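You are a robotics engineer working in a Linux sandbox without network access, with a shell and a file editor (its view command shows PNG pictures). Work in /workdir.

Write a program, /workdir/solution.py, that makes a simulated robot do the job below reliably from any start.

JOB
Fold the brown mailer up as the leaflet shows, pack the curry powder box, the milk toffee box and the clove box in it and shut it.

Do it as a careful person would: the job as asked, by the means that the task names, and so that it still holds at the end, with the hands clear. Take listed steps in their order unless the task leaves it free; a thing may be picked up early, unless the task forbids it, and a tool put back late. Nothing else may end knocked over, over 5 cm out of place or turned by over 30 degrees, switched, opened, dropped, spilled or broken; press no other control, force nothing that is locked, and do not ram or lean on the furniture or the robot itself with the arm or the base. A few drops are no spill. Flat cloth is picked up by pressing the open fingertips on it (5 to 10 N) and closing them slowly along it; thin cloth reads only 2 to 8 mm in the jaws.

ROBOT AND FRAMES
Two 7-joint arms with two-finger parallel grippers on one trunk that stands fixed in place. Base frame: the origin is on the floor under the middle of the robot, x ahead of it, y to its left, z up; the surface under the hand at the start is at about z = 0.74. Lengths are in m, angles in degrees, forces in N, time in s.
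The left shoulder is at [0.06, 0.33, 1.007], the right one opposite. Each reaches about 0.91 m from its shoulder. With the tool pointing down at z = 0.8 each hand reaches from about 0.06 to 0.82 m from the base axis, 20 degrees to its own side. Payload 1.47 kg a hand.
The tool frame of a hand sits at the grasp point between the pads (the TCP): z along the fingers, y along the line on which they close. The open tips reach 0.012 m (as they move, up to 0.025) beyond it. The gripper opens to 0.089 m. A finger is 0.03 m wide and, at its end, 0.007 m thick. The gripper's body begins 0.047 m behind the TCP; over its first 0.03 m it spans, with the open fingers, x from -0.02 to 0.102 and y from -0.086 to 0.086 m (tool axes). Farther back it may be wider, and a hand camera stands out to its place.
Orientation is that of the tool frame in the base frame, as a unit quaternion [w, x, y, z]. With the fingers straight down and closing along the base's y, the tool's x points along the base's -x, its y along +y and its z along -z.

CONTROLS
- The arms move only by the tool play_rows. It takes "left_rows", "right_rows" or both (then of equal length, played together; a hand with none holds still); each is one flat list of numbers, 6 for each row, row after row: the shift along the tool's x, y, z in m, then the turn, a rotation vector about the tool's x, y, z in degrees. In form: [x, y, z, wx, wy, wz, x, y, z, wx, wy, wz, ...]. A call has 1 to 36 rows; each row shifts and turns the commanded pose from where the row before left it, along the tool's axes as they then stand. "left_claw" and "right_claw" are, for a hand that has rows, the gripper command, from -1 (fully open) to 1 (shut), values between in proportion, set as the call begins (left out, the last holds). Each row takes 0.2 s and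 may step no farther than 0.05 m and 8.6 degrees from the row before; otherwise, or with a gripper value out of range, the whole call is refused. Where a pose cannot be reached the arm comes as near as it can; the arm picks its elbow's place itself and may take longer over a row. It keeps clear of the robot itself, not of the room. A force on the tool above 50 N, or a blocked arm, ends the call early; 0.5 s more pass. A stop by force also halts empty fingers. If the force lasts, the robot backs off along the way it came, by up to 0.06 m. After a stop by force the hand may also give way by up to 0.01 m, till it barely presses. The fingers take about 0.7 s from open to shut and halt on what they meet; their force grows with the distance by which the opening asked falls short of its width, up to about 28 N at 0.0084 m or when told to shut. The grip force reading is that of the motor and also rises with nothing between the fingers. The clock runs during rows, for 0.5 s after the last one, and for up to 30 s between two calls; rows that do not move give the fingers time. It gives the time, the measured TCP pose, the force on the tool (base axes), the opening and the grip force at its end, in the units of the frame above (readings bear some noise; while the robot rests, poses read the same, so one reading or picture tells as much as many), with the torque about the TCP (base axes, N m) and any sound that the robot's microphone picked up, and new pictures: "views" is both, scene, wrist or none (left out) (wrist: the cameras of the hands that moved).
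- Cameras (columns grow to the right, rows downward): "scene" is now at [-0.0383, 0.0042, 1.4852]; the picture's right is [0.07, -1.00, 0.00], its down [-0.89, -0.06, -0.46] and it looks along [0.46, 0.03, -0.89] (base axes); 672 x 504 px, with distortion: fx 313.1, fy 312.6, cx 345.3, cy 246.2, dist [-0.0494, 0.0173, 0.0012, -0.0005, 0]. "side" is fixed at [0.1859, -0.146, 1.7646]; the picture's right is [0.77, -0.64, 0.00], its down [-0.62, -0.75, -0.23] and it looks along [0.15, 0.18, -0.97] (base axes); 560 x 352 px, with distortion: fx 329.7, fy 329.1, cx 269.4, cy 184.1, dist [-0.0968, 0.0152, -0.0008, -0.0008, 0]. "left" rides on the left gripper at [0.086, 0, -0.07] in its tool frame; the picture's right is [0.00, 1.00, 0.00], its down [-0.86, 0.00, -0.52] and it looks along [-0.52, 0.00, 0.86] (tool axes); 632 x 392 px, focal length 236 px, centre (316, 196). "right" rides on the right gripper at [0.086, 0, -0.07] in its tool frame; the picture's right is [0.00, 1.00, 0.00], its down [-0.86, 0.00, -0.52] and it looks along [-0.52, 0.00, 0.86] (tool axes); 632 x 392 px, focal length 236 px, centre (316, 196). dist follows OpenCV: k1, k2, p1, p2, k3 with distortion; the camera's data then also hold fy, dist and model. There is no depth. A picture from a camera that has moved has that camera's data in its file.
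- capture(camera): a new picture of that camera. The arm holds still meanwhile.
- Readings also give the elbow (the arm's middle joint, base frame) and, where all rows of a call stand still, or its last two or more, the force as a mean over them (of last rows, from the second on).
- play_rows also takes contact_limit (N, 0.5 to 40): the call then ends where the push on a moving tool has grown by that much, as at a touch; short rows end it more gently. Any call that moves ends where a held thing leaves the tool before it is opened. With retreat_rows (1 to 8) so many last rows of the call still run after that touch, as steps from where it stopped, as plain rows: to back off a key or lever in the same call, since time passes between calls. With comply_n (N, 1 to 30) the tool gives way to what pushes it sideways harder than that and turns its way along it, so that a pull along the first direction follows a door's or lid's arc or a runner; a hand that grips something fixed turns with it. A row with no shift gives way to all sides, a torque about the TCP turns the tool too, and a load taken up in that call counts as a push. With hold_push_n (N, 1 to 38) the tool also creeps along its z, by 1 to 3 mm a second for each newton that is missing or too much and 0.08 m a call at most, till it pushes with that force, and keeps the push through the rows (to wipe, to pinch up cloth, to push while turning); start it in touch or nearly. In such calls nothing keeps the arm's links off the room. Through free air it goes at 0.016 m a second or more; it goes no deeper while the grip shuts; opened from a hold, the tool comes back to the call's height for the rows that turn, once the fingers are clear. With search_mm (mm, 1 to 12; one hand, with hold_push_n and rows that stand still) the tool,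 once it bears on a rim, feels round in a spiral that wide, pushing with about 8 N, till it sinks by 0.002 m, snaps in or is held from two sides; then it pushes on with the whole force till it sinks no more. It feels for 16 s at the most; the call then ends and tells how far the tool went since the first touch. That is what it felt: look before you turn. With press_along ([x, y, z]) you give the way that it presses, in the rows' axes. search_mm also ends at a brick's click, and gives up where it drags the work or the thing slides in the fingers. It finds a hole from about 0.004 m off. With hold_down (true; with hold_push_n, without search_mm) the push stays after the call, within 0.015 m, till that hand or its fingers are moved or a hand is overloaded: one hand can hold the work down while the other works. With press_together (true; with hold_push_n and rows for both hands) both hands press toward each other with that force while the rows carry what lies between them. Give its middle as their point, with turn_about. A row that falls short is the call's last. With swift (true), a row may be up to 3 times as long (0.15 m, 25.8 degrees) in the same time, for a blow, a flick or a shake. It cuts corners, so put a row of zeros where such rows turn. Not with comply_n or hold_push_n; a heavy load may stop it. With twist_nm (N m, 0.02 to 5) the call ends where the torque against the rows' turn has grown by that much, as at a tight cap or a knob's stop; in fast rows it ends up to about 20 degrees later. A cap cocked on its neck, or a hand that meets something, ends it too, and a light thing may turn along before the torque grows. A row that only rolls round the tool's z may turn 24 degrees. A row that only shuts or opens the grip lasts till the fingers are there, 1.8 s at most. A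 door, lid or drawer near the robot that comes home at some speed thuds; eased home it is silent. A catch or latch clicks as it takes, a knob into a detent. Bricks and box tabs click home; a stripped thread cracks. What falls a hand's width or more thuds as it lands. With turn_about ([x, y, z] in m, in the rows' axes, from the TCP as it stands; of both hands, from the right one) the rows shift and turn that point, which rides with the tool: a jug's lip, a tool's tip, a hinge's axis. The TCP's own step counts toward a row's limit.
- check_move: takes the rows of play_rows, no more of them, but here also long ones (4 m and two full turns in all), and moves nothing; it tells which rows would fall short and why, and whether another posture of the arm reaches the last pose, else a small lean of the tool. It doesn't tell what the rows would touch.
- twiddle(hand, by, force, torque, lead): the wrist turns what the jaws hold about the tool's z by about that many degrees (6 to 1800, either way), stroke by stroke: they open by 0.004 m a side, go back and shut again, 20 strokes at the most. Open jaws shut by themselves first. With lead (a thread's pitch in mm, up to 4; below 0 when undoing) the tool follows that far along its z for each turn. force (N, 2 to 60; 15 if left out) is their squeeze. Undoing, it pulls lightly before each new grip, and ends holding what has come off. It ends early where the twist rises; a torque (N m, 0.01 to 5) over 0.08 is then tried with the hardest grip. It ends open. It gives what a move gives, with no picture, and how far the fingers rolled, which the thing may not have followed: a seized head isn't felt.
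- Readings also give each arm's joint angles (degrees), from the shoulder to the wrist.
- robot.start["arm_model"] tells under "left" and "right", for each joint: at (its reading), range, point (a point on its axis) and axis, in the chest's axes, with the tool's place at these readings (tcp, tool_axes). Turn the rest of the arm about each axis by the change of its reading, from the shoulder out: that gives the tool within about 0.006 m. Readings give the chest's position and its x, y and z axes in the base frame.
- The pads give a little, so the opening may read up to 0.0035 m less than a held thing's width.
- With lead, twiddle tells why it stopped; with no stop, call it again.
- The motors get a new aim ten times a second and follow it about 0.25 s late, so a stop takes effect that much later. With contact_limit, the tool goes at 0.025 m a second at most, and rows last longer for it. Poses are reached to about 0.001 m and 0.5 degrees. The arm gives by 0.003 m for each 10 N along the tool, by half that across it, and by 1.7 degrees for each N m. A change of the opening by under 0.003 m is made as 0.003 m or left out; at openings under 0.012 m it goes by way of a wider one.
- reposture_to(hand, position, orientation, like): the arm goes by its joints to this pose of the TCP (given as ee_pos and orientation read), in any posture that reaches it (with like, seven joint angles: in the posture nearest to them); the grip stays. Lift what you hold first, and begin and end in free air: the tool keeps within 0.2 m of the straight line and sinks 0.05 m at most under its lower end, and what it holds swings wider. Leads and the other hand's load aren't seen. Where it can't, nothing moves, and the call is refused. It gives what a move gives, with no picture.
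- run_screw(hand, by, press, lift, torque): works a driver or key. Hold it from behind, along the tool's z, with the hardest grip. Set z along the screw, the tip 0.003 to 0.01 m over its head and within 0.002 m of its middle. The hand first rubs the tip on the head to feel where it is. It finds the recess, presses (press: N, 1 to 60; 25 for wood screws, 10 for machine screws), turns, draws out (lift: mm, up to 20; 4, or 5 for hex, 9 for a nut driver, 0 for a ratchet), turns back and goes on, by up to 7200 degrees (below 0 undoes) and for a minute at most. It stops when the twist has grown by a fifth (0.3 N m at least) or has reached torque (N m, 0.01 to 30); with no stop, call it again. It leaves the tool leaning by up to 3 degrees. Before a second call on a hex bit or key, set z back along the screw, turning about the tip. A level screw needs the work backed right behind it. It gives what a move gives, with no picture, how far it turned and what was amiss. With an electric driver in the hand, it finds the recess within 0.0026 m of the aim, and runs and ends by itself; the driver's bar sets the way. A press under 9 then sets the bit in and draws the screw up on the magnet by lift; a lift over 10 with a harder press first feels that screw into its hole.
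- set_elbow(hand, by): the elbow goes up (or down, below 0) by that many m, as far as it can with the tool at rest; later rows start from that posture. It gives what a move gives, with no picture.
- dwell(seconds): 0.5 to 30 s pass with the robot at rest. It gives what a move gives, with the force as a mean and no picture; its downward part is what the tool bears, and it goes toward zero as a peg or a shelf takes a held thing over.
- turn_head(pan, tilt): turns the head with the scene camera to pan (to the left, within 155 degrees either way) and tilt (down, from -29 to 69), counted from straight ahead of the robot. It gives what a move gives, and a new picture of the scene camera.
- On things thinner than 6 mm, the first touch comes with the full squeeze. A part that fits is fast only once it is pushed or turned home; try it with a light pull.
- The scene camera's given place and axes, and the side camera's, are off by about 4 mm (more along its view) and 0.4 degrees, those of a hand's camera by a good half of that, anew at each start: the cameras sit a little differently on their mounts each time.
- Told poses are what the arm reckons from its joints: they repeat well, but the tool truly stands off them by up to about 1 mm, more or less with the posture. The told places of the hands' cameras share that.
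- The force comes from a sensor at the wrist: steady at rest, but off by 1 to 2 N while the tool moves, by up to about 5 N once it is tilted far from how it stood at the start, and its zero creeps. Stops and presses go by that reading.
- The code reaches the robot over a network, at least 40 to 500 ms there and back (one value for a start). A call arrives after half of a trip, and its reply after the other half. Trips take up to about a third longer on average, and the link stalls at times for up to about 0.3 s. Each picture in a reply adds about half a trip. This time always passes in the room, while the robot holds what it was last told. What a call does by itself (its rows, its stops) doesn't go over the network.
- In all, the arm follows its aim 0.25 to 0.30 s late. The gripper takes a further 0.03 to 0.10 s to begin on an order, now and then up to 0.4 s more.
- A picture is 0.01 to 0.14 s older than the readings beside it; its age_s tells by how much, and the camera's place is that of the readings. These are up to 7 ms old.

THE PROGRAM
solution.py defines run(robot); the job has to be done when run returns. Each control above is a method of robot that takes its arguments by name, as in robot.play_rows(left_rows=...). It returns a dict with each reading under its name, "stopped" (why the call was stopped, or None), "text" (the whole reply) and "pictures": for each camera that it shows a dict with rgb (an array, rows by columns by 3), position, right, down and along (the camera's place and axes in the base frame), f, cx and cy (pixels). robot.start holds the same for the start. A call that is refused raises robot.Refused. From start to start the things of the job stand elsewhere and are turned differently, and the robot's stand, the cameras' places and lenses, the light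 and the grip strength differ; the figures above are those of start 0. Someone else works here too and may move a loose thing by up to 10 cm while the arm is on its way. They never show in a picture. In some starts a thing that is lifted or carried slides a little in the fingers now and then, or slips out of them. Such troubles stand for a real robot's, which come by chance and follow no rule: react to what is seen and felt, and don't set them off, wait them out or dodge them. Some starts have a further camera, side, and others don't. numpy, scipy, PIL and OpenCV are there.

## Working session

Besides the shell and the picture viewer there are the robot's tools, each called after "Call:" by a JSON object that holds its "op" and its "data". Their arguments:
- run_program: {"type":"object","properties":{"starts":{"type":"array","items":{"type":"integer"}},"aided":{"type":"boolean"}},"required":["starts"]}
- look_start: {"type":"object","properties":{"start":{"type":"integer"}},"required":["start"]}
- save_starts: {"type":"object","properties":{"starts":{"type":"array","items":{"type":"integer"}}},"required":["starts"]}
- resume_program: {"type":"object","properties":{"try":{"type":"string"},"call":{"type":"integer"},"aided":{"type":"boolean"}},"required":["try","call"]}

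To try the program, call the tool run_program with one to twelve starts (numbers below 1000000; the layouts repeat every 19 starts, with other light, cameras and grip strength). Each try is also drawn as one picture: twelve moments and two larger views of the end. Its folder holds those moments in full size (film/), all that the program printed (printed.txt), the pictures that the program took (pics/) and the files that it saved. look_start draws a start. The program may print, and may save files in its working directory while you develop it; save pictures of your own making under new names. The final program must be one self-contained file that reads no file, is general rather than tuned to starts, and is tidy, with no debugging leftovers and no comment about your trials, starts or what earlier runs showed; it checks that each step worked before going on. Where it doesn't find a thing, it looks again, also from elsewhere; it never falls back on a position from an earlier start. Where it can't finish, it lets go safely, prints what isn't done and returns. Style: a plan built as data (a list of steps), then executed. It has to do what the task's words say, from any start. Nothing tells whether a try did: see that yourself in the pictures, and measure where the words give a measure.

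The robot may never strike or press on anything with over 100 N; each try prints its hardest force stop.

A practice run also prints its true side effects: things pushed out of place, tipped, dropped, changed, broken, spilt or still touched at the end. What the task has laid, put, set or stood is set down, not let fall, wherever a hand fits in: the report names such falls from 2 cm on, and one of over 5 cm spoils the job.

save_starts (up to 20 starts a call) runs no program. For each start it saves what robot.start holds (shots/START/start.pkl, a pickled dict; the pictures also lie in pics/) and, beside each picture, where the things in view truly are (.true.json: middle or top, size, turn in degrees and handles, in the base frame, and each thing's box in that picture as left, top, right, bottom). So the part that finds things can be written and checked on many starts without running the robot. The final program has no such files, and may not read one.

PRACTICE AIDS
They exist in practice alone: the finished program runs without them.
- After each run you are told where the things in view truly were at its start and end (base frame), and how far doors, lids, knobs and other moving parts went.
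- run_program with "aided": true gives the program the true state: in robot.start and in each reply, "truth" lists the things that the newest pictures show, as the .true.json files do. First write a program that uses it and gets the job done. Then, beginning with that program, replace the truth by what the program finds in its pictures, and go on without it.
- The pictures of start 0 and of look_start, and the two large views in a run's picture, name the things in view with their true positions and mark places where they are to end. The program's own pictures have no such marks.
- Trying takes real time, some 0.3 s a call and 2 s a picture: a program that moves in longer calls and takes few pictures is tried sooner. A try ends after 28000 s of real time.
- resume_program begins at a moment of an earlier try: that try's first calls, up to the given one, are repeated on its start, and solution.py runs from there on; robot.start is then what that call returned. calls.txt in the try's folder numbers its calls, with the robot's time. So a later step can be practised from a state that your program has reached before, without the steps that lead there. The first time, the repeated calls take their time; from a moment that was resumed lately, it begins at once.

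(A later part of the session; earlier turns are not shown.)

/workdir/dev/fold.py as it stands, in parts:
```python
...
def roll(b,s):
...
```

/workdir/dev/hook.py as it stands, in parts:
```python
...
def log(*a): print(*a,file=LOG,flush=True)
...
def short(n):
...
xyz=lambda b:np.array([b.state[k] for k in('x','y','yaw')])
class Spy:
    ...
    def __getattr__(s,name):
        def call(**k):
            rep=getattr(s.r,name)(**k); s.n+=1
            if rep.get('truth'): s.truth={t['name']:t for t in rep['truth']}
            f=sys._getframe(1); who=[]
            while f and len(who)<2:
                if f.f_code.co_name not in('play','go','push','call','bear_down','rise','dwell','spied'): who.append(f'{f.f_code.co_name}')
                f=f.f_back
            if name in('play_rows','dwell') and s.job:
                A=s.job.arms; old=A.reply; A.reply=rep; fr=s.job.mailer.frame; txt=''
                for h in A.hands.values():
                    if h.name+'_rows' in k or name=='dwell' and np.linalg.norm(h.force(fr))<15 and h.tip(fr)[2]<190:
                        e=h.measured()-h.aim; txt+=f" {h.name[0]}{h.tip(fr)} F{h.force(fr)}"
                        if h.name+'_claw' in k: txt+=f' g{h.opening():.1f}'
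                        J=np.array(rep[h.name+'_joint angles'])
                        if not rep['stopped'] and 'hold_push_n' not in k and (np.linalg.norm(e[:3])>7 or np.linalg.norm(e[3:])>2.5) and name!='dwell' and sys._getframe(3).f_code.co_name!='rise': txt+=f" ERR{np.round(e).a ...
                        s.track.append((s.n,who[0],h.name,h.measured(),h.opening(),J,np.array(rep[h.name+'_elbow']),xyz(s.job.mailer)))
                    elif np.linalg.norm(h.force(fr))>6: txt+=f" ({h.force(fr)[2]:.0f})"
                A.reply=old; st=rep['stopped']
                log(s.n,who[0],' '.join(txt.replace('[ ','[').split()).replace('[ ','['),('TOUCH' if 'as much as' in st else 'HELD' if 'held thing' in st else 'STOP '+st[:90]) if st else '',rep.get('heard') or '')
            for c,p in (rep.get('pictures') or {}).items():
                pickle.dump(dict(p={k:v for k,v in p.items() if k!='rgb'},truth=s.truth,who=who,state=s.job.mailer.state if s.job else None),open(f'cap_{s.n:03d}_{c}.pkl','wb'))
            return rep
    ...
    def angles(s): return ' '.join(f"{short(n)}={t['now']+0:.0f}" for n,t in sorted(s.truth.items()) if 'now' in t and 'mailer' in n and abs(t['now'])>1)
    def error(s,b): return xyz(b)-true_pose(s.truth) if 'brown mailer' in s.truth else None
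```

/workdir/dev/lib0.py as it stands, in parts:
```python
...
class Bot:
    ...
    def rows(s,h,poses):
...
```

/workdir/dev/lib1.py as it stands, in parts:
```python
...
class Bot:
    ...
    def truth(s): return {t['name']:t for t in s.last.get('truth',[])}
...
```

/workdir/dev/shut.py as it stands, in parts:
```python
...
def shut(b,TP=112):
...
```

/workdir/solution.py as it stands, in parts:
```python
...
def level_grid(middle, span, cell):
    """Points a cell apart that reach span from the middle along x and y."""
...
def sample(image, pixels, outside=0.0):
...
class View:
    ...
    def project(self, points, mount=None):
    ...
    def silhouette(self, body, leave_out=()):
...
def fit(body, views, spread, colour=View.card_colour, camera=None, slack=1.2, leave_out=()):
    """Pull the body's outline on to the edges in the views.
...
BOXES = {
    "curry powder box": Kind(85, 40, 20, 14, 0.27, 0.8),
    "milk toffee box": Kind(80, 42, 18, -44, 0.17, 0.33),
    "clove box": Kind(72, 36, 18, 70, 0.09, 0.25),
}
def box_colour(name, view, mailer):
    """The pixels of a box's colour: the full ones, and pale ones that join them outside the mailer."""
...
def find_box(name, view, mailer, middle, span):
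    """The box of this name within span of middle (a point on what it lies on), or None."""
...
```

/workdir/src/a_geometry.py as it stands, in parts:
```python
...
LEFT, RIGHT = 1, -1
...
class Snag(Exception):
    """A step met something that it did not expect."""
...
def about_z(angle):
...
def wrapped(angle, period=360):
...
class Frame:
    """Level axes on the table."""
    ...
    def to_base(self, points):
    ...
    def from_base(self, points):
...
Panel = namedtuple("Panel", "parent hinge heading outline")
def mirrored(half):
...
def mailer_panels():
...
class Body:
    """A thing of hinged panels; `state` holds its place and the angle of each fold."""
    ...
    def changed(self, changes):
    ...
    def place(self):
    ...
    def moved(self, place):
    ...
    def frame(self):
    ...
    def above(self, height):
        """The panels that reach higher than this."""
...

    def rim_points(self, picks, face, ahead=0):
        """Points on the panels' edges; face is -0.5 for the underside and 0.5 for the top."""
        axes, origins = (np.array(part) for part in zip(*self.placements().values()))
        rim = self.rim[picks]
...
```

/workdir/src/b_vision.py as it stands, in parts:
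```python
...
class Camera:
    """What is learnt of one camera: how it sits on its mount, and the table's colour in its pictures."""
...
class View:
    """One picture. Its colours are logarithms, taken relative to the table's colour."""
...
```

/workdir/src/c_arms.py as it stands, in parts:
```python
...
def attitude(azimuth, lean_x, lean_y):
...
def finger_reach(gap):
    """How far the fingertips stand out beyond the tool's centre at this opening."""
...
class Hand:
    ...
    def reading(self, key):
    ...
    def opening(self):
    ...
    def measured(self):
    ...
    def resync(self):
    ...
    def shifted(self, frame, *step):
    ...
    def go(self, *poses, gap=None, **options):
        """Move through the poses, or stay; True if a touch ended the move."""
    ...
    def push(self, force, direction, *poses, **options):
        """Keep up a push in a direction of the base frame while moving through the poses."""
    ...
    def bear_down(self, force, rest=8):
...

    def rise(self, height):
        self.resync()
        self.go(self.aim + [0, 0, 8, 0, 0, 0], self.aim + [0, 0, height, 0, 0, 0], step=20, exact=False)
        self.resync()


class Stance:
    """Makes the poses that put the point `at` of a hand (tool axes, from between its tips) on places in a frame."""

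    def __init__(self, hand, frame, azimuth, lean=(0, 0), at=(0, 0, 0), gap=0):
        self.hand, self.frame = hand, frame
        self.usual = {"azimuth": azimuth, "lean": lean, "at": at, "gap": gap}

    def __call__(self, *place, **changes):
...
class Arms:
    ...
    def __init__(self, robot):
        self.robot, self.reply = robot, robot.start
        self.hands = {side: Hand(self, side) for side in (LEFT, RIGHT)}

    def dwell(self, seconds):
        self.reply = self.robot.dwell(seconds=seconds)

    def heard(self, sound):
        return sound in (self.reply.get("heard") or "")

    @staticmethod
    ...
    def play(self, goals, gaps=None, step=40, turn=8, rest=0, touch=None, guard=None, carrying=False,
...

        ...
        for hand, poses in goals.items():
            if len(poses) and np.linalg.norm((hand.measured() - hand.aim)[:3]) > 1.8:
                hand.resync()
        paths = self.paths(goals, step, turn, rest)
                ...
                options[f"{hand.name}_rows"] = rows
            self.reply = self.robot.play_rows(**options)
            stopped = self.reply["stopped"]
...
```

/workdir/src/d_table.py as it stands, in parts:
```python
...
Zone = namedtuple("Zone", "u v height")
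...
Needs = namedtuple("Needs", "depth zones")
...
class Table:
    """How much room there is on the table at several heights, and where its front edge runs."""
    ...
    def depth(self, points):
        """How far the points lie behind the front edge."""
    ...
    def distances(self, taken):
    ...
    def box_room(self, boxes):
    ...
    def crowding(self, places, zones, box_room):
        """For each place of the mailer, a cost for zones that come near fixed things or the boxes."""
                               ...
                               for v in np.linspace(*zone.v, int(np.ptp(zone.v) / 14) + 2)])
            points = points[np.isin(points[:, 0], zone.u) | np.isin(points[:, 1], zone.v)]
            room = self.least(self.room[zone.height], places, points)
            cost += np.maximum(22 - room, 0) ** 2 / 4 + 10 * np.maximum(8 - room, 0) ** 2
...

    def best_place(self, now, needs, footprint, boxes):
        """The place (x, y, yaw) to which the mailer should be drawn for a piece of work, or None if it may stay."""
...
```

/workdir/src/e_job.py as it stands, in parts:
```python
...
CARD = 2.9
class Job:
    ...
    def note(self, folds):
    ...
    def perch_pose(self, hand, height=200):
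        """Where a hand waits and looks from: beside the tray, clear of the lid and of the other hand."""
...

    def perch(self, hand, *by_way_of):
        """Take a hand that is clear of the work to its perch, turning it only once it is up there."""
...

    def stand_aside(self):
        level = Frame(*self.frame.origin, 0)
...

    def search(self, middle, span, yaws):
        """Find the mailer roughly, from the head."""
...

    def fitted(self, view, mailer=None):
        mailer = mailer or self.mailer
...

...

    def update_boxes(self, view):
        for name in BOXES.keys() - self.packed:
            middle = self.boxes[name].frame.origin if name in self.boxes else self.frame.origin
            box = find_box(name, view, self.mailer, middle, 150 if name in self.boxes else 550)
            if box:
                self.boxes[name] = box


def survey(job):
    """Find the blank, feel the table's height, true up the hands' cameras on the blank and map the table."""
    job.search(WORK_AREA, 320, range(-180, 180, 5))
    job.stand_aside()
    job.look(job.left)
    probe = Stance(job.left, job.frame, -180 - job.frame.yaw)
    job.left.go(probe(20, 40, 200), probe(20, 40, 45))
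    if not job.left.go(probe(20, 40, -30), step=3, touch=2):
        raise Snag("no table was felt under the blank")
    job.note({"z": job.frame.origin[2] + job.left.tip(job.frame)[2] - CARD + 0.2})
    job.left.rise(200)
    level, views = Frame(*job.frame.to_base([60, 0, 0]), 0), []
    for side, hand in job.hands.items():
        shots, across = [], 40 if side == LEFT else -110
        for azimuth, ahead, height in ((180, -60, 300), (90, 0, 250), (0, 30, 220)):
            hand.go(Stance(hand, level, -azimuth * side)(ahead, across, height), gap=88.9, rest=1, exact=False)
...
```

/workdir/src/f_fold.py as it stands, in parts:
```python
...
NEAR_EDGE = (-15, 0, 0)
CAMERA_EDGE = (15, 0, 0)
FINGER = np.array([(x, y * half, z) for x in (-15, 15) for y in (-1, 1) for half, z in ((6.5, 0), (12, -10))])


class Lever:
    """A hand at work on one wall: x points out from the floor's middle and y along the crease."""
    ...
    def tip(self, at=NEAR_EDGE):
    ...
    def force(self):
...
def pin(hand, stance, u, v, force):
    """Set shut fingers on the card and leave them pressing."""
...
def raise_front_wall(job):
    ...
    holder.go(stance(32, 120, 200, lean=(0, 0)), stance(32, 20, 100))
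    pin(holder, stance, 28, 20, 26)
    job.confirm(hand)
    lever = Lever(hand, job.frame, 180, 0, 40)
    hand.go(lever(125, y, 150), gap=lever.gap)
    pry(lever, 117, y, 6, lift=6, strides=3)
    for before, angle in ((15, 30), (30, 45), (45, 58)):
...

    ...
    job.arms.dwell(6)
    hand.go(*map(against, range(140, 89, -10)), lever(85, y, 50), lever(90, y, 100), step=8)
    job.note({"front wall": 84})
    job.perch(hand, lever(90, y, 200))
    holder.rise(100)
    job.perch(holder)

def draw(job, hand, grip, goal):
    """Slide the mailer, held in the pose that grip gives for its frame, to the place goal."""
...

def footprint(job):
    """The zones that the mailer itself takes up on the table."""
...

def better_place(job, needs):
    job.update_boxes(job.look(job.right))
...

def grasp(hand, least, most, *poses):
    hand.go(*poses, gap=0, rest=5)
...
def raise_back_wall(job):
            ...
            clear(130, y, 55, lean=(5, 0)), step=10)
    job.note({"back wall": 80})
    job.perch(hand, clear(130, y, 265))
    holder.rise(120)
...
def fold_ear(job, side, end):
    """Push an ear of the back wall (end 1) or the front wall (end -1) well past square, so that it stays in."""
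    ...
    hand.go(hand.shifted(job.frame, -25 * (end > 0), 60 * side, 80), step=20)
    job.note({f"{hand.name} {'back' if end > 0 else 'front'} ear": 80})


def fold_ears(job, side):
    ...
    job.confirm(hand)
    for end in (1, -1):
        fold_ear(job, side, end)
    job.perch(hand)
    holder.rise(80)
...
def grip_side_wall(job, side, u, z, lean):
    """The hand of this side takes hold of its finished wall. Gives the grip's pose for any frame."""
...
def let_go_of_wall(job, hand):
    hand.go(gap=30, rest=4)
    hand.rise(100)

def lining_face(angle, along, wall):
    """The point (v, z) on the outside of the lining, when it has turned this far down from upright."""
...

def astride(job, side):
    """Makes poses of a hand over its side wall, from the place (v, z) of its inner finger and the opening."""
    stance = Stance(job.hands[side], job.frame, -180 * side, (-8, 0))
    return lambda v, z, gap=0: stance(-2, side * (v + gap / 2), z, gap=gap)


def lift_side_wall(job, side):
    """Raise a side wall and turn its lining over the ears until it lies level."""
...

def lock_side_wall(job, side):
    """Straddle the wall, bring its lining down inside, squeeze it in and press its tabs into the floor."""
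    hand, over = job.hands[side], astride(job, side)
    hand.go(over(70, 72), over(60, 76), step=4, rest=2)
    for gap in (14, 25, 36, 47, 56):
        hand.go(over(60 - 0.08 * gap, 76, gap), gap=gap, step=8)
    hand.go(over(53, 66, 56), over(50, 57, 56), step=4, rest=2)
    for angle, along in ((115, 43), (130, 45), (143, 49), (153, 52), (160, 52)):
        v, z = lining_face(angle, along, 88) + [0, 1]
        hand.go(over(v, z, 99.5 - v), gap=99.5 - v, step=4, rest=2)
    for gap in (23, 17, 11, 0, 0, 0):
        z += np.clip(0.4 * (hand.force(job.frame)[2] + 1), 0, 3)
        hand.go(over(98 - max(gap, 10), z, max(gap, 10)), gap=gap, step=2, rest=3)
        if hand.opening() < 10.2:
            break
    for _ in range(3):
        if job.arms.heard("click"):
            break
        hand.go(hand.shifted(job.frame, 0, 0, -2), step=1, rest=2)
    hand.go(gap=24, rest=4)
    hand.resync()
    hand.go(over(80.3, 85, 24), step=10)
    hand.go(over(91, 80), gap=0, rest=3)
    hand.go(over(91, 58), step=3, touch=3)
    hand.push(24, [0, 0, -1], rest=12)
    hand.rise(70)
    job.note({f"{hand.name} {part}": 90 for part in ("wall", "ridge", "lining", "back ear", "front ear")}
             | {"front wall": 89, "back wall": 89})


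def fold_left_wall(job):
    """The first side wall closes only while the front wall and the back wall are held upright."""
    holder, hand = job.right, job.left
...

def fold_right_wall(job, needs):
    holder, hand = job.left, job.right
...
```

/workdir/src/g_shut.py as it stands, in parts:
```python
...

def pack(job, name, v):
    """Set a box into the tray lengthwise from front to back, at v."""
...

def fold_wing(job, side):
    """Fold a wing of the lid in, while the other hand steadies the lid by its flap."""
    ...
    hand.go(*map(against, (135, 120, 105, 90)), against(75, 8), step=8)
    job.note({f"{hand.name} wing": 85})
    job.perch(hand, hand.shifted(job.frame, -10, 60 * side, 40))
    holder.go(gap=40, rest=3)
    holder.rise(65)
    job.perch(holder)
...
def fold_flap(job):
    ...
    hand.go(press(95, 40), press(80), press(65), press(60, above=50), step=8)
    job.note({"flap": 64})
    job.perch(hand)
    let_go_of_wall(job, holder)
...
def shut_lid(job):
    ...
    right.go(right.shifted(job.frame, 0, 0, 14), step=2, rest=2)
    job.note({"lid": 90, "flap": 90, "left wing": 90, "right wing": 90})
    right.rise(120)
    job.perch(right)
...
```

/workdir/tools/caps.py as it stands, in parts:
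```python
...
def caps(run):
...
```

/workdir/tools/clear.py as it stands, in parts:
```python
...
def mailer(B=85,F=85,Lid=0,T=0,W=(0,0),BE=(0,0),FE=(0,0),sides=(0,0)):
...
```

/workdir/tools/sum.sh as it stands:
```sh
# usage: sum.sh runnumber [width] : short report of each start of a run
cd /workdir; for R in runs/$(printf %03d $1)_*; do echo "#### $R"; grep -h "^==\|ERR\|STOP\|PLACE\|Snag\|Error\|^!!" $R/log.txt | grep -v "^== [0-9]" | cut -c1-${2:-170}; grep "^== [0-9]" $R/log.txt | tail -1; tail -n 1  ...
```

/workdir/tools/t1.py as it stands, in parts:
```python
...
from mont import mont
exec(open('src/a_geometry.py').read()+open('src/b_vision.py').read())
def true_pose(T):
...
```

```bash
cd /workdir && python3 - <<'EOF'
import re
def sub(p,a,b,n=1):
    s=open(p).read(); assert a in s,(p,a); open(p,'w').write(s.replace(a,b) if n==0 else s.replace(a,b,n))

# ---- geometry
sub('src/a_geometry.py','''    def rim_points(self''','''    def family(self, names):
        """These panels and all that hang on them."""
        members = []
        for name, panel in self.panels.items():
            if name in names or panel.parent in members:
                members.append(name)
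        return members

    def rim_points(self''')

# ---- arms
p='src/c_arms.py'
sub(p,'''    def rise(self, height):
        self.resync()
        self.go(self.aim + [0, 0, 8, 0, 0, 0], self.aim + [0, 0, height, 0, 0, 0], step=20, exact=False)
        self.resync()
''','''    def rise(self, height):
        self.resync()
        self.go(self.aim + [0, 0, 8, 0, 0, 0], self.aim + [0, 0, height, 0, 0, 0], step=20, exact=False)
        self.resync()

    def release(self, gap):
        """Stop bearing down, then open the fingers."""
        load = self.reading("contact_force")[2]
        if load > 6:
            self.go(self.aim + [0, 0, 0.27 * load, 0, 0, 0], step=3, exact=False)
        self.go(gap=gap, rest=3, exact=False)
        self.resync()
''')
sub(p,'''        self.robot, self.reply = robot, robot.start
''','''        self.robot, self.reply, self.clicks = robot, robot.start, 0
''')
sub(p,'''    def dwell(self, seconds):
        self.reply = self.robot.dwell(seconds=seconds)

    def heard(self, sound):
        return sound in (self.reply.get("heard") or "")
''','''    def call(self, control, **arguments):
        self.reply = getattr(self.robot, control)(**arguments)
        self.clicks += (self.reply.get("heard") or "").count("click")

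    def dwell(self, seconds):
        self.call("dwell", seconds=seconds)
''')
sub(p,'''            if len(poses) and np.linalg.norm((hand.measured() - hand.aim)[:3]) > 1.8:
''','''            unloaded = np.linalg.norm(hand.reading("contact_force")) < 3.5
            if len(poses) and unloaded and np.linalg.norm((hand.measured() - hand.aim)[:3]) > 1.8:
''')
sub(p,"self.reply = self.robot.play_rows(**options)",'self.call("play_rows", **options)')

# ---- table
p='src/d_table.py'
sub(p,'''            points = points[np.isin(points[:, 0], zone.u) | np.isin(points[:, 1], zone.v)]
''','''            on_rim = np.isin(points[:, 0], zone.u) | np.isin(points[:, 1], zone.v)
            points = np.concatenate([points[on_rim], points[~on_rim][::3]])
''')

# ---- job
p='src/e_job.py'
s=open(p).read()
a=s.index('    def perch(self'); b=s.index('    def stand_aside')
s=s[:a]+'''    def perch(self, hand, *by_way_of, height=200):
        """Take a hand that is clear of the work to its perch, turning it only once it is up there."""
        goal, last = self.perch_pose(hand, height), by_way_of[-1] if by_way_of else hand.aim
        if by_way_of or hand.gap or np.linalg.norm(goal - last) > 8:
            over = np.array([*goal[:2], max(goal[2], last[2]), last[3], 0, 0])
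            hand.go(*by_way_of, over, goal, gap=0, exact=False)

    def let_go(self):
        """Free both hands from whatever they are at: back along the fingers, up, and out to the perch."""
        for hand in sorted(self.hands.values(), key=lambda each: np.linalg.norm(each.reading("contact_force"))):
            hand.resync()
            if hand.tip(self.frame)[2] < 235:
                gripping = hand.opening() > hand.gap + 0.8
                hand.release(min(hand.opening() + 16 * gripping, 88))
                back = hand.aim - [*(70 * attitude(*hand.aim[3:])[:, 2]), 0, 0, 0]
                hand.go(back, step=10, exact=False)
                hand.rise(max(250 - hand.tip(self.frame)[2], 8))
            self.perch(hand)

'''+s[b:]
a=s.index('    def fitted(self'); b=s.index('    def update_boxes')
s=s[:a]+'''    def fitted(self, view, mailer, doubtful):
        unsure = mailer.above(75) + mailer.family(doubtful)
        spread = {"x": 10, "y": 10, "yaw": 4} | {name: 4 for name in mailer.above(10) if name not in unsure}
        return fit(mailer, [view], spread, leave_out=unsure)

    def locate(self, hand, doubtful=()):
        """Find the mailer exactly from where a hand is now. Gives the view, and how far off the mailer was."""
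        view, before = self.view(hand), self.mailer.place
        found = self.fitted(view, self.mailer, doubtful)
        if found.support < 0.7:
            rough = search(self.mailer, view, self.frame.origin, 130, self.frame.yaw + np.arange(-40, 41, 4))[1]
            found = max(found, self.fitted(view, rough, doubtful), key=lambda trial: trial.support)
        if found.support < 0.5 or max(found.doubt["x"], found.doubt["y"]) > 1.5:
            raise Snag("the mailer does not look as it should")
        self.mailer = self.mailer.moved(found.body.place)
        return view, np.linalg.norm((self.mailer.place - before) * [1, 1, 2])

    def look(self, hand, height=200, doubtful=()):
        """Find the mailer from the hand's perch; failing that from higher up, and then from the head."""
        failures = 0
        for _ in range(5):
            self.perch(hand, height=height + 70 * (failures == 1))
            try:
                view, off = self.locate(hand, doubtful)
                if off < 25:
                    return view
            except Snag:
                failures += 1
                if failures == 2:
                    self.stand_aside()
                    self.search(self.frame.origin, 220, self.frame.yaw + np.arange(-60, 61, 5))
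        raise Snag("the mailer does not look as it should")

    def confirm(self, hand):
        """Find the mailer once a hand is committed to it; a jump means that the hand stands wrong."""
        view, off = self.locate(hand)
        if off > 15:
            raise Snag("the mailer has moved")
        return view

    def gauge(self, views, choices):
        """Note the choice of folds that explains the card in the views best; it takes clear signs to beat the first."""
        scores = np.zeros(len(choices))
        for view in views:
            masks = np.array([view.silhouette(self.mailer.changed(folds)) for folds in choices])
            change = masks - masks[0]
            scores += np.sum(change * (view.card - 0.5 * view.lit) - 0.1 * abs(change), (1, 2))
        scores[0] += 25
        self.note(choices[scores.argmax()])

'''+s[b:]
open(p,'w').write(s)

# ---- fold
p='src/f_fold.py'
sub(p,'''    pin(holder, stance, 28, 20, 26)
    job.confirm(hand)
    lever = Lever(hand, job.frame, 180, 0, 40)
    hand.go(lever(125, y, 150), gap=lever.gap)
''','''    job.arms.call("set_elbow", hand=holder.name, by=0.1)
    pin(holder, stance, 28, 20, 26)
    job.confirm(hand)
    lever = Lever(hand, job.frame, 180, 0, 40)
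    hand.go(lever(125, 130, 130), lever(125, y, 60), gap=lever.gap)
''')
sub(p,'''lever(85, y, 50), lever(90, y, 100), step=8)
    job.note({"front wall": 84})
    job.perch(hand, lever(90, y, 200))
''','''lever(85, y, 50), lever(90, y, 75), step=8)
    job.perch(hand, lever(90, 140, 100))
''')
s=open(p).read()
a=s.index('def draw(job'); b=s.index('def footprint')
s=s[:a]+s[b:]
a=s.index('def better_place'); b=s.index('def grasp(')
s=s[:a]+'''def make_room(job, needs):
    """Draw the mailer along by one of its walls if a piece of work needs it elsewhere."""
    for _ in range(3):
        job.update_boxes(job.look(job.right))
        goal = job.table.best_place(job.mailer.place, needs, footprint(job), job.boxes.values())
        if goal is None:
            return
        if job.mailer.state["left wall"] > 85:
            hand = job.left
            job.look(hand)
            grip = grip_side_wall(job, LEFT, -10, 24, -10)
        else:
            hand, grip = job.right, grip_front_wall(job)
        places = np.linspace(job.mailer.place, goal, 6)[1:]
        hand.go(*(grip(job.mailer.moved(place).frame) for place in places), step=10, turn=3, rest=2)
        job.mailer = job.mailer.moved(goal)
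        hand.release(32)
        hand.rise(110)
        job.look(hand)
        if np.linalg.norm((job.mailer.place - goal) * [1, 1, 2]) < 15:
            return


def grip_front_wall(job):
    """The right hand takes hold of the front wall. Gives the grip's pose for any frame."""
    hand = job.right

    def grip(frame, z=28):
        return Stance(hand, frame, 90, (0, -10))(-59, -40, z)

    hand.go(grip(job.frame, 160), grip(job.frame, 80), gap=34)
    hand.go(grip(job.frame), step=5, guard=4)
    grasp(hand, 1, 6)
    return grip


'''+s[b:]
s=s.replace('''    job.note({"back wall": 80})
''','').replace('''    job.note({f"{hand.name} {'back' if end > 0 else 'front'} ear": 80})
''','').replace('''    for end in (1, -1):
        fold_ear(job, side, end)
''','''    for end, name in ((1, "back"), (-1, "front")):
        if job.mailer.state[f"{hand.name} {name} ear"] < EAR_IN:
            fold_ear(job, side, end)
''').replace('''CAMERA_EDGE = (15, 0, 0)
''','''CAMERA_EDGE = (15, 0, 0)
EAR_IN = 65
''').replace('''    hand.go(gap=30, rest=4)
    hand.rise(100)''','''    hand.release(30)
    hand.rise(100)''')
a=s.index('def astride'); b=s.index('def lift_side_wall')
s=s[:a]+'''def astride(job, side):
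    """Makes poses of a hand over its side wall, from the place (v, z) of its inner finger and the opening."""
    stance = Stance(job.hands[side], job.frame, -180 * side, (-8, 0))
    return lambda v, z, gap=0: stance(-2, side * (v + gap / 2), z, gap=gap)


'''+s[b:]
a=s.index('def lock_side_wall'); b=s.index('def fold_left_wall')
s=s[:a]+'''def lock_side_wall(job, side):
    """Straddle the wall, bring its lining down inside, squeeze it in and press its tabs into the floor."""
    hand, over, clicks = job.hands[side], astride(job, side), job.arms.clicks
    hand.go(over(70, 72), over(60, 76), step=4, rest=2)
    for gap in (14, 25, 36, 47, 56):
        hand.go(over(60 - 0.08 * gap, 76, gap), gap=gap, step=8)
    idle, out = hand.force(job.frame), 0

    def leaning():
        """How much farther out the wall stands, by its push on the outer finger."""
        return np.clip(0.4 * (side * (hand.force(job.frame) - idle)[1] - 1), 0, 3)

    hand.go(over(53, 66, 56), over(50, 57, 56), step=4, rest=2)
    for angle, along in ((115, 43), (130, 45), (143, 49), (153, 52), (160, 52)):
        v, z = lining_face(angle, along, 88) + [0, 1]
        hand.go(over(v + out, z, 99.5 - v), gap=99.5 - v, step=4, rest=2)
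        out += leaning()
    for gap in (23, 17, 11, 0, 0, 0, 0):
        z += np.clip(0.4 * (hand.force(job.frame)[2] + 1), 0, 3)
        hand.go(over(98 + out - max(gap, 10), z, max(gap, 10)), gap=gap, step=2, rest=3)
        out += leaning()
        if hand.opening() < 10.2:
            break
    hand.release(24)
    hand.go(over(80.3 + out, 85, 24), step=10, exact=False)
    hand.go(over(91.5 + out, 80), gap=0, rest=3)
    hand.go(over(91.5 + out, 58), step=3, touch=3)
    hand.push(24 if job.arms.clicks < clicks + 2 else 12, [0, 0, -1], rest=12)
    hand.rise(70)


'''+s[b:]
a=s.index('def fold_right_wall')
s=s[:a]+'''def fold_right_wall(job):
    holder, hand = job.left, job.right
    job.look(holder)
    grip_side_wall(job, LEFT, -4, 11, -10)
    holder.bear_down(20, rest=12)
    job.perch(hand)
    job.confirm(hand)
    lift_side_wall(job, RIGHT)
    hand.go(astride(job, RIGHT)(74, 64), step=2, rest=2)
    lock_side_wall(job, RIGHT)
    job.perch(hand)
    let_go_of_wall(job, holder)
    job.perch(holder)


'''
open(p,'w').write(s)

# ---- shut
p='src/g_shut.py'
s=open(p).read()
a=s.index('def pack('); b=s.index('def fold_wing')
s=s[:a]+'''# Balls (x, y, z, radius) in tool axes, from between the tips, that fill the half-open hand above its fingers.
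HAND_BALLS = np.array([(0, -56, -64, 22), (0, 56, -64, 22), (0, -36, -90, 34), (0, 36, -90, 34), (-44, 0, -126, 24),
                       (86, 0, -96, 30), (45, 0, -105, 20), (0, 0, -140, 50), (0, 0, -200, 45)])
# How a box is taken: the hand's azimuth, its offset along the box toward the camera's side, and the opening.
Grasp = namedtuple("Grasp", "azimuth offset gap")
BOX_LEAN = 16


def box_size(box):
    return np.array([*(2 * np.max(box.panels["box"].outline, 0)), box.thickness])


def over_box(job, box, hold, z):
    return Stance(job.right, Frame(*box.frame.origin, hold.azimuth), 0, (BOX_LEAN, 0),
                  gap=box_size(box)[1])(hold.offset, 0, z)


def choose_grasp(job, name):
    """The grasp that keeps the fingers clear of the other boxes and the hand clear of the mailer."""
    box, card = job.boxes[name], job.mailer.rim_points(slice(None), 0)

    def cost(hold):
        pose = over_box(job, box, hold, 9)
        axes = attitude(*pose[3:])
        tips = pose[:3] + finger_reach(hold.gap) * axes[:, 2]
        balls = tips + HAND_BALLS[:, :3] @ axes.T
        fingers = tips + [(x, side * (hold.gap / 2 + y), 0) for x in range(-18, 19, 6) for y in (0, 11)
                          for side in (-1, 1)] @ axes.T
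        rooms = [np.min(np.linalg.norm(card[:, None] - balls, axis=2) - HAND_BALLS[:, 3]) - 8]
        rooms += [np.max(abs(other.frame.from_base(fingers)[:, :2]) - box_size(other)[:2] / 2, 1).min()
                  for other in job.boxes.values() if other is not box]
        return (np.sum(np.maximum(7 - np.array(rooms), 0) ** 2) + 0.3 * abs(hold.offset)
                + (box_size(box)[1] - hold.gap) + abs(hold.azimuth - 120) / 30)

    azimuths = wrapped(box.frame.yaw, 180) + np.array([-180, 0, 180])
    return min((Grasp(azimuth, offset, box_size(box)[1] + slack) for azimuth in azimuths if -90 < azimuth < 200
                for offset in range(-18, 25, 6) for slack in (20, 14, 9)), key=cost)


def pick_up(job, name):
    """Come down over a box, looking at it on the way, and shut the fingers on it."""
    hand = job.right
    job.seek_box(name)
    hold = choose_grasp(job, name)
    hand.go(Stance(hand, job.frame, hold.azimuth - job.frame.yaw)(-20, -250, 200), exact=False)
    for _ in range(4):
        box = job.boxes[name]
        hand.go(over_box(job, box, hold, 160), gap=88.9)
        job.update_boxes(job.view(hand))
        hand.go(over_box(job, job.boxes[name], hold, 60), gap=hold.gap)
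        box, seen = job.boxes[name], find_box(name, job.view(hand), job.mailer, box.frame.origin, 150)
        if seen is None:
            job.perch(hand, over_box(job, box, hold, 200))
            job.seek_box(name)
        else:
            job.boxes[name] = seen
        planned, hold = hold, choose_grasp(job, name)
        if seen and np.linalg.norm(seen.place[:2] - box.place[:2]) < 12 and abs(planned.azimuth - hold.azimuth) < 20:
            break
    else:
        raise Snag(f"the {name} does not stay in sight")
    box = job.boxes[name]
    hand.go(over_box(job, box, hold, 36), gap=hold.gap, step=15, rest=1)
    hand.go(over_box(job, box, hold, 9), step=5, guard=4)
    grasp(hand, box_size(box)[1] - 4, box_size(box)[1] + 3)
    return box, hold


def pack(job, name, v):
    """Set a box into the tray lengthwise from front to back, and push it aside to v."""
    hand, inner = job.right, np.clip(v, -36, 36)
    job.perch(job.left)
    box, hold = pick_up(job, name)
    length, width, _ = box_size(box)
    middle = np.clip(hold.offset, length / 2 - 49, 49 - length / 2)

    def put(across, z, azimuth=180):
        return Stance(hand, job.frame, azimuth, about_z(azimuth)[:2, 0] * BOX_LEAN, gap=width)(
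            middle - hold.offset, across, z)

    try:
        hand.go(over_box(job, box, hold, 40), step=15, carrying=True)
        beside = job.frame.from_base(box.frame.origin)
        hand.go(Stance(hand, job.frame, hold.azimuth - job.frame.yaw, about_z(hold.azimuth - job.frame.yaw)[:2, 0]
                       * BOX_LEAN, gap=width)(beside[0], min(beside[1], -250), 40),
                put(-250, 40, hold.azimuth - job.frame.yaw), put(-250, 40), put(-200, 88), step=25, carrying=True)
        job.locate(job.left)
        hand.go(put(inner, 88), step=25, carrying=True)
        hand.go(put(inner, 20), step=5, guard=4, carrying=True)
    finally:
        del job.boxes[name]
        if hand.opening() > width - 6:
            hand.go(hand.shifted(job.frame, 0, 0, 5 - hand.tip(job.frame)[2]), step=3, touch=2, exact=False)
            hand.release(width + 6)
    hand.go(put(inner, 50), step=15)
    if v != inner:
        behind = np.sign(v) * (width / 2 + 13)
        hand.go(put(inner - 1.2 * behind, 45), gap=0, rest=2)
        hand.go(put(inner - 1.2 * behind, 13), step=5, guard=4)
        hand.go(put(v - behind, 13), step=4)
        hand.go(put(v - 1.2 * behind, 13), put(0, 50), step=15)
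    job.perch(hand, put(0, 130))


'''+s[b:]
s=s.replace('''    job.note({f"{hand.name} wing": 85})
''','').replace('''    job.note({"flap": 64})
''','').replace('''    job.note({"lid": 90, "flap": 90, "left wing": 90, "right wing": 90})
''','').replace('''    holder.go(gap=40, rest=3)
''','''    holder.release(40)
''')
open(p,'w').write(s)

sub('src/e_job.py','''    def update_boxes(self, view):
        for name in BOXES.keys() - self.packed:
            middle = self.boxes[name].frame.origin if name in self.boxes else self.frame.origin
            box = find_box(name, view, self.mailer, middle, 150 if name in self.boxes else 550)
            if box:
                self.boxes[name] = box
''','''    def update_boxes(self, view):
        """Note where this view shows the boxes that are still to be packed, and give their names."""
        found = {}
        for name in BOXES.keys() - self.packed:
            middle = self.boxes[name].frame.origin if name in self.boxes else self.frame.origin
            found[name] = find_box(name, view, self.mailer, middle, 150 if name in self.boxes else 550)
        self.boxes |= {name: box for name, box in found.items() if box}
        return [name for name, box in found.items() if box]

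    def seek_box(self, name):
        """Find a box afresh: from the right hand's perch, then from elsewhere."""
        if name in self.update_boxes(self.look(self.right)):
            return
        self.boxes.pop(name, None)
        for hand, azimuth, u, v in ((self.right, 90, 40, -230), (self.right, 0, 60, -280), (self.right, 150, -40, -330),
                                    (self.right, 0, 100, -120), (self.left, -90, 0, 170)):
            hand.go(self.perch_pose(hand, 270), Stance(hand, self.frame, azimuth)(u, v, 270), gap=88.9, exact=False)
            seen = self.update_boxes(self.view(hand))
            self.perch(hand)
            if name in seen:
                return
        raise Snag(f"the {name} is not to be seen")
''')
EOF
cat > src/h_check.py <<'EOF'
# ---------------------------------------------------------------- checks

def survey_made(job):
    return job.table is not None


def angles_from(name, usual, most=110):
    return [{name: angle} for angle in (usual, *range(0, most + 1, 5))]


def wall_stands(job, name, usual, least):
    job.note({name: usual})
    job.gauge([job.look(job.right, doubtful=[name])], angles_from(name, usual))
    return job.mailer.state[name] >= least


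def ears_in(job, side):
    hand = job.hands[side]
    ears = [f"{hand.name} {end} ear" for end in ("back", "front")]
    job.note(dict.fromkeys(ears, 80))
    job.look(hand, doubtful=ears)
    hand.go(Stance(hand, job.frame, -90 * side)(0, 156 * side, 150), gap=88.9, rest=1)
    view = job.view(hand)
    job.perch(hand)
    for ear in ears:
        job.gauge([view], angles_from(ear, 80))
    return all(job.mailer.state[ear] >= EAR_IN for ear in ears)


def side_wall_locked(job, side):
    """A side wall stays upright only when its tabs are in the floor."""
    hand = job.hands[side]
    parts = [f"{hand.name} {part}" for part in ("wall", "ridge", "lining")]
    choices = [(90, 90, 90)] + [(wall, *curl) for wall in range(0, 76, 5) for curl in ((0, 0), (40, 15), (50, 55))]
    job.note(dict.fromkeys(parts, 90))
    job.gauge([job.look(hand, doubtful=parts)], [dict(zip(parts, angles)) for angles in choices])
    if job.mailer.state[parts[0]] < 90:
        return False
    job.note({f"{hand.name} back ear": 90, f"{hand.name} front ear": 90, "front wall": 89, "back wall": 89})
    return True


def box_inside(job, name):
    hand = job.right
    job.look(hand)
    hand.go(Stance(hand, job.frame, 180)(0, -150, 200), Stance(hand, job.frame, 180, (-16, 0))(5, 0, 170), gap=88.9)
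    view = job.view(hand)
    job.perch(hand)
    spots = job.frame.to_base([(u, v, 20) for u in range(-54, 55, 2) for v in range(-86, 87, 2)])
    area = 4 * sample(box_colour(name, view, job.mailer).astype(np.float32), view.project(spots)).sum()
    if area > 500:
        job.packed.append(name)
    return name in job.packed


def lid_part_folded(job, name, usual, least):
    job.note({name: usual})
    views = [job.look(hand, 260, doubtful=[name]) for hand in job.hands.values()]
    job.gauge(views, angles_from(name, usual))
    return job.mailer.state[name] >= least


def lid_shut(job):
    before = {name: job.mailer.state[name] for name in job.mailer.family(["lid"])}
    job.note(dict.fromkeys(before, 90))
    views = [job.look(hand, 260, doubtful=["lid"]) for hand in job.hands.values()]
    job.gauge(views, [dict.fromkeys(before, 90)] + [before | {"lid": angle} for angle in range(0, 84, 4)])
    return job.mailer.state["lid"] == 90


EOF
git mv src/h_plan.py src/i_plan.py 2>/dev/null || mv src/h_plan.py src/i_plan.py
cat > src/i_plan.py <<'EOF'
# ---------------------------------------------------------------- the plan

def mirrored_zone(zone):
    return Zone(zone.u, (-zone.v[1], -zone.v[0]), zone.height)


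BACK_WALL_ROOM = Needs(75, [Zone((281, 322), (-70, 0), 3), Zone((281, 365), (-100, 30), 100)])
EAR_ZONES = [Zone((-110, 110), (92, 165), 3), Zone((-130, 140), (92, 260), 65)]
SIDE_WALL_ZONES = [Zone((-42, 42), (220, 265), 3), Zone((-78, 78), (220, 275), 35), Zone((-65, 65), (220, 345), 65)]
EAR_ROOM = Needs(90, EAR_ZONES + [mirrored_zone(zone) for zone in EAR_ZONES])
LEFT_WALL_ROOM = Needs(90, SIDE_WALL_ZONES + [Zone((120, 225), (-200, -20), 150)])
RIGHT_WALL_ROOM = Needs(90, [mirrored_zone(zone) for zone in SIDE_WALL_ZONES])
PACKING_ROOM = Needs(90, [Zone((-100, 150), (-170, -92), 3)])
LID_ROOM = Needs(90, [Zone((57, 235), (-140, 40), 150)])

# The room that a step needs is made first; `act` and `check` are a function with its arguments after the job.
Step = namedtuple("Step", "name room act check")
PLAN = [
    Step("find the blank and the boxes", None, (survey,), (survey_made,)),
    Step("raise the front wall", None, (raise_front_wall,), (wall_stands, "front wall", 84, 65)),
    Step("raise the back wall", BACK_WALL_ROOM, (raise_back_wall,), (wall_stands, "back wall", 78, 60)),
    Step("fold the right ears in", EAR_ROOM, (fold_ears, RIGHT), (ears_in, RIGHT)),
    Step("fold the left ears in", EAR_ROOM, (fold_ears, LEFT), (ears_in, LEFT)),
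    Step("fold and lock the left wall", LEFT_WALL_ROOM, (fold_left_wall,), (side_wall_locked, LEFT)),
    Step("fold and lock the right wall", RIGHT_WALL_ROOM, (fold_right_wall,), (side_wall_locked, RIGHT)),
    *(Step(f"pack the {name}", PACKING_ROOM, (pack, name, v), (box_inside, name))
      for name, v in zip(BOXES, (54, -54, 0))),
    Step("fold the left wing in", LID_ROOM, (fold_wing, LEFT), (lid_part_folded, "left wing", 85, 75)),
    Step("fold the right wing in", LID_ROOM, (fold_wing, RIGHT), (lid_part_folded, "right wing", 85, 75)),
    Step("fold the flap", LID_ROOM, (fold_flap,), (lid_part_folded, "flap", 64, 50)),
    Step("shut the lid", LID_ROOM, (shut_lid,), (lid_shut,)),
]
TRIES = 3


def attempt(job, what, function, *arguments):
    """Gives what the function gives; after a snag it frees the hands and gives None."""
    troubles = (Snag, job.robot.Refused)
    try:
        return function(job, *arguments)
    except troubles as trouble:
        print(f"{what}: {trouble}")
    for _ in range(TRIES):
        try:
            return job.let_go()
        except troubles as trouble:
            print(f"letting go: {trouble}")


def carry_out(job, step):
    for _ in range(TRIES):
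        if step.room:
            attempt(job, f"making room to {step.name}", make_room, step.room)
        attempt(job, step.name, *step.act)
        if attempt(job, f"checking after: {step.name}", *step.check):
            return True
    return False


def run(robot):
    job = Job(robot)
    for index, step in enumerate(PLAN):
        if not carry_out(job, step):
            print("Not done:", "; ".join(later.name for later in PLAN[index:]))
            return
    print("The mailer is folded, packed and shut.")
EOF
cat > dev/drive.py <<'EOF'
import base64, zlib, traceback
RESUME=None; UNTIL=99
#RESUME_HERE
_locate=Job.locate; _fitted=Job.fitted; _best=Table.best_place; _gauge=Job.gauge; _paths=Arms.paths; _choose=choose_grasp
def print(*a): log('!!',*[str(x)[:170] for x in a], '@',SPY.n, ' '.join(f'{f.name}:{f.lineno}' for f in traceback.extract_tb(sys.exc_info()[2])[1:5]))
def fitted(self,*a):
    f=_fitted(self,*a); self.lastfit=f; return f
Job.fitted=fitted
def spied(self,hand,doubtful=()):
    try: r=_locate(self,hand,doubtful)
    finally:
        f=self.lastfit; log('   >>',self.robot.n,hand.name[0],f.body.place,'err',self.robot.error(f.body),'sup %.2f'%f.support,np.array([f.doubt[k] for k in('x','y','yaw')]),self.robot.angles())
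    return r
Job.locate=spied
def gauge(self,views,choices):
    _gauge(self,views,choices); log('   GAUGE',{k:self.mailer.state[k] for k in choices[0]},self.robot.angles())
Job.gauge=gauge
def best(self,now,needs,fp,boxes):
    g=_best(self,now,needs,fp,boxes); p=np.array([now if g is None else g]); br=self.box_room(boxes)
    log('   PLACE',now,'->',g,'crowding',self.crowding(p,fp,br),self.crowding(p,needs.zones,br),'depth',self.depth(p)); return g
Table.best_place=best
def choose_grasp(job,name):
    h=_choose(job,name); t=job.robot.truth.get(name); b=job.boxes[name]
    log('   GRASP',name,np.array(h),b.place,'err',t and np.array([*(b.place[:2]-1000*np.array(t['centre'][:2])),wrapped(b.place[2]-t['yaw'],180)])); return h
def paths(goals,*a):
    r=_paths(goals,*a)
    for h,p in r.items(): SPY.rows.append((SPY.step,SPY.n,h.name,np.array(p),max(h.gap,h.opening()),xyz(SPY.job.mailer)))
    return r
Arms.paths=staticmethod(paths)
def snapshot(job):
    t=job.table and dict(job.table.__dict__,grid=job.table.grid[[0,-1]][:,[0,-1]].mean((0,1)),room={k:np.packbits(v<0) for k,v in job.table.room.items()})
    return dict(state=job.mailer.state,table=t,boxes={k:(b.state,box_size(b)) for k,b in job.boxes.items()},packed=job.packed,head=job.head.__dict__,hands={s:(h.camera.__dict__,h.aim,h.gap) for s,h in job.hands.items()})
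def restore(job,d):
    job.mailer.state=d['state']; job.packed=d['packed']; job.head.__dict__=d['head']
    if d['table']:
        T=job.table=Table.__new__(Table); T.__dict__=d['table']; T.grid=level_grid(T.grid,600,T.CELL); n=len(T.grid)
        T.room={k:T.distances(np.unpackbits(v)[:n*n].reshape(n,n)>0) for k,v in T.room.items()}
    for k,(st,q) in d['boxes'].items():
        b=Body({"box":Panel(None,(0,0),0,mirrored([(-q[0]/2,q[1]/2),(q[0]/2,q[1]/2)]))},q[2],0); b.state=st; job.boxes[k]=b
    for s,(c,aim,gap) in d['hands'].items(): h=job.hands[s]; h.camera.__dict__=c; h.aim=aim; h.gap=gap; h.resync()
def run(robot):
    global SPY
    SPY=robot=Spy(robot); job=Job(robot); robot.job=job; robot.rows=[]; first=0
    if RESUME:
        d=pickle.loads(zlib.decompress(base64.b64decode(RESUME))); restore(job,d); first=d['step']; robot.n=d['n']
    try:
        for i,step in list(enumerate(PLAN))[first:UNTIL]:
            open(f'state_{i:02d}.z','wb').write(zlib.compress(pickle.dumps(snapshot(job)|dict(step=i,n=robot.n)))); robot.step=i
            log('==',i,step.name,'n',robot.n,'t %.0f'%job.arms.reply['t'])
            if not carry_out(job,step): log('== GAVE UP',robot.angles()); break
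        else: log('== END',robot.angles())
    except Exception as e:
        log('== FAILED',traceback.format_exc()[-700:]); robot.capture(camera='scene'); log(robot.angles())
    pickle.dump(robot.track,open('track.pkl','wb')); pickle.dump(robot.rows,open('rows.pkl','wb'))
EOF
python3 - <<'EOF'
p='/workdir/dev/hook.py'; s=open(p).read()
s=s.replace("'dwell','spied')","'dwell','spied','release')").replace("sys._getframe(3).f_code.co_name!='rise'","sys._getframe(4).f_code.co_name not in('rise','release')").replace("if name in('play_rows','dwell') and s.job:","if name in('play_rows','dwell') and s.job and k.get('seconds',1):")
open(p,'w').write(s)
p='/workdir/tools/sum.sh'; s=open(p).read()
s=s.replace(r'\|PLACE',''); open(p,'w').write(s)
EOF
sh tools/b.sh dev/hook.py dev/drive.py; python3 -m pyflakes solution.py 2>/dev/null | head; grep -n "arms.heard\|better_place\|draw(" solution.py
```

```text
(no output)
```

```bash
cd /workdir && cat > tools/mock.py <<'EOF'
"""Dry run of the plan with a kinematic stand-in, to catch slips of the pen."""
import sys,os,pickle,zlib,glob; os.chdir('/workdir'); sys.path.insert(0,'tools')
exec(open('tools/caps.py').read())
D=pickle.loads(zlib.decompress(open('runs/049_start9/state_01.z','rb').read())); S=pickle.load(open('shots/9/start.pkl','rb'))
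PIC=[c for c in caps('049_start9') if c['cam']=='right'][-1]['p']
class Mock:
    class Refused(Exception): pass
    def __init__(s): s.start=dict(S); s.r=dict(S); s.n=0; s.rows=0
    def play_rows(s,**k):
        s.n+=1; r=s.r=dict(s.r); r['stopped']=None
        for h in('left','right'):
            if h+'_rows' not in k: continue
            rows=np.reshape(k[h+'_rows'],(-1,6)); assert 1<=len(rows)<=36 and np.linalg.norm(rows[:,:3],axis=1).max()<=.05 and np.linalg.norm(rows[:,3:],axis=1).max()<=8.6,(np.linalg.norm(rows[:,:3],axis=1).max(),np.linalg.norm(rows[:,3:],axis=1).max())
            p=np.array(r[h+'_ee_pos']); R=Rotation.from_quat(np.roll(r[h+'_orientation'],-1)); s.rows+=len(rows)
            for q in rows: p=p+R.apply(q[:3]); R=R*Rotation.from_rotvec(q[3:],degrees=True)
            r[h+'_ee_pos']=p; r[h+'_orientation']=np.roll(R.as_quat(),1)
            if h+'_claw' in k: r[h+'_finger_gap']=np.interp(k[h+'_claw'],[-1,0,.6,1],[88.9,44.5,17.5,0])/1000
        if k.get('contact_limit',9)<=3: r['stopped']='as much as'
        return r
    def dwell(s,**k): return s.r
    set_elbow=dwell
    def capture(s,camera): return dict(pictures={camera:PIC})
def grasp(hand,least,most,*poses):
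    hand.go(*poses,gap=0,rest=5); hand.arms.reply[hand.name+'_finger_gap']=(least+most)/2000
Job.locate=lambda s,h,d=():(s.view(h),0)
g=Job.gauge
def gauge(s,v,c): g(s,v,c); s.note(c[0])
Job.gauge=gauge
def mkbox(k):
    q=BOXES[k]; b=Body({"box":Panel(None,(0,0),0,mirrored([(-q.length/2,q.width/2),(q.length/2,q.width/2)]))},q.height,0); b.state=D['boxes'][k]; return b
find_box=lambda n,*a: mkbox(n)
box_colour=lambda n,v,m: np.ones(v.shape,bool)
ROWS=[]; _p=Arms.paths
def paths(goals,*a):
    r=_p(goals,*a); f=sys._getframe(1)
    while f.f_code.co_name in('play','go','push','bear_down','rise','release'): f=f.f_back
    for h,p in r.items(): ROWS.append((STEP,f.f_code.co_name,f.f_lineno,h.name,np.array(p),max(h.gap,h.opening()),dict(job.mailer.state)))
    return r
Arms.paths=staticmethod(paths)
robot=Mock(); job=Job(robot); job.mailer.state=D['state']|dict(x=390,y=170,yaw=0); job.table=Table.__new__(Table); job.table.__dict__=D['table']
for s,(c,aim,gap) in D['hands'].items(): job.hands[s].camera.__dict__=c
for STEP,step in list(enumerate(PLAN))[1:]:
    n=robot.n; ok=carry_out(job,step); print(STEP,ok,robot.n-n,job.mailer.place,end='; ')
job.left.go(job.left.shifted(job.frame,0,0,-100)); job.let_go()
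print(robot.n,robot.rows); pickle.dump(ROWS,open('/tmp/rows.pkl','wb'))
EOF
time python3 tools/mock.py 2>&1 | tail -12
```

```text
1 True 26 [390 170   0]; 2 True 45 [302 170   0]; 3 True 30 [390 170   0]; 4 True 24 [390 170   0]; 5 True 68 [366 170   0]; 6 True 48 [366 170   0]; 7 True 20 [366 170   0]; 8 True 20 [366 170   0]; 9 True 16 [366 170   0]; 10 True 16 [366 170   0]; 11 True 16 [366 170   0]; 12 True 23 [366 170   0]; 13 True 19 [366 170   0]; 377 3329
real	0m4.967s
user	0m4.531s
sys	0m0.509s
```

```bash
cd /workdir && cat > tools/t7.py <<'EOF'
exec(open('tools/caps.py').read())
import zlib
class J(Job):
    def __init__(s): pass
for run in sys.argv[1:]:
    D=pickle.loads(zlib.decompress(open(glob.glob(f'runs/{run}/state_01.z')[0],'rb').read()))
    for c in caps(run):
        if c['cam']=='scene' or c['who'][0]!='view' or c['n']<25: continue
        cam=Camera(); cam.__dict__=dict(D['hands'][LEFT if c['cam']=='left' else RIGHT][0]); job=J(); job.mailer=Body(mailer_panels(),CARD,0); job.mailer.state=c['state']
        v=View(c['p'],cam,job.frame.origin); T={short(n):t['now'] for n,t in c['truth'].items() if 'now' in t and 'mailer' in n}
        if c['cam']!='right' or abs(job.frame.from_base(v.place)[1]+150)>40: continue
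        out=[]
        for name,usual,k in(('front wall',84,'F'),('back wall',78,'B')):
            job.mailer.state=c['state']|{name:usual}; f=job.fitted(v,job.mailer,[name]); job.mailer=job.mailer.moved(f.body.place)
            job.gauge([v],angles_from(name,usual)); out.append(f"{k} {job.mailer.state[name]} ({c['state'][name]}) sup {f.support:.2f}")
        parts=['right wall','right ridge','right lining']; choices = [(90, 90, 90)] + [(wall, *curl) for wall in range(0, 76, 5) for curl in ((0, 0), (40, 15), (50, 55))]
        job.mailer.state=c['state']|dict.fromkeys(parts,90); f=job.fitted(v,job.mailer,parts); job.mailer=job.mailer.moved(f.body.place); job.gauge([v],[dict(zip(parts,a)) for a in choices])
        print(c['n'],*out,[job.mailer.state[p] for p in parts],c['state']['right wall'],f'{f.support:.2f}')
EOF
python3 tools/t7.py 049_start9
```

```text
30 F 0 (0.0) sup 0.77 B 0 (0.0) sup 0.98 [0, 0, 0] 0.0 0.79
37 F 0 (0.0) sup 0.62 B 0 (0.0) sup 0.89 [0, 0, 0] 0.0 0.65
59 F 84 (84) sup 0.94 B 0 (0.0) sup 0.98 [0, 0, 0] 0.0 0.85
68 F 84 (84) sup 0.95 B 0 (0.0) sup 0.98 [0, 0, 0] 0.0 0.85
109 F 84 (84) sup 0.91 B 80 (80) sup 0.97 [0, 0, 0] 0.0 0.80
125 F 84 (84) sup 0.63 B 80 (80) sup 0.85 [0, 0, 0] 0.0 0.67
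144 F 84 (84) sup 0.93 B 75 (80) sup 0.97 [0, 0, 0] 0.0 0.78
172 F 84 (84) sup 0.98 B 75 (80) sup 0.96 [0, 0, 0] 0.0 0.78
181 F 84 (84) sup 0.98 B 75 (80) sup 0.99 [0, 0, 0] 0.0 0.81
251 F 110 (89) sup 1.00 B 85 (89) sup 0.99 [0, 0, 0] 0.0 0.82
259 F 110 (89) sup 0.82 B 85 (89) sup 0.85 [0, 0, 0] 0.0 0.67
309 F 110 (89) sup 0.97 B 90 (89) sup 0.97 [90, 90, 90] 90 0.99
312 F 84 (89) sup 0.62 B 90 (89) sup 0.75 [90, 90, 90] 90 0.42
```

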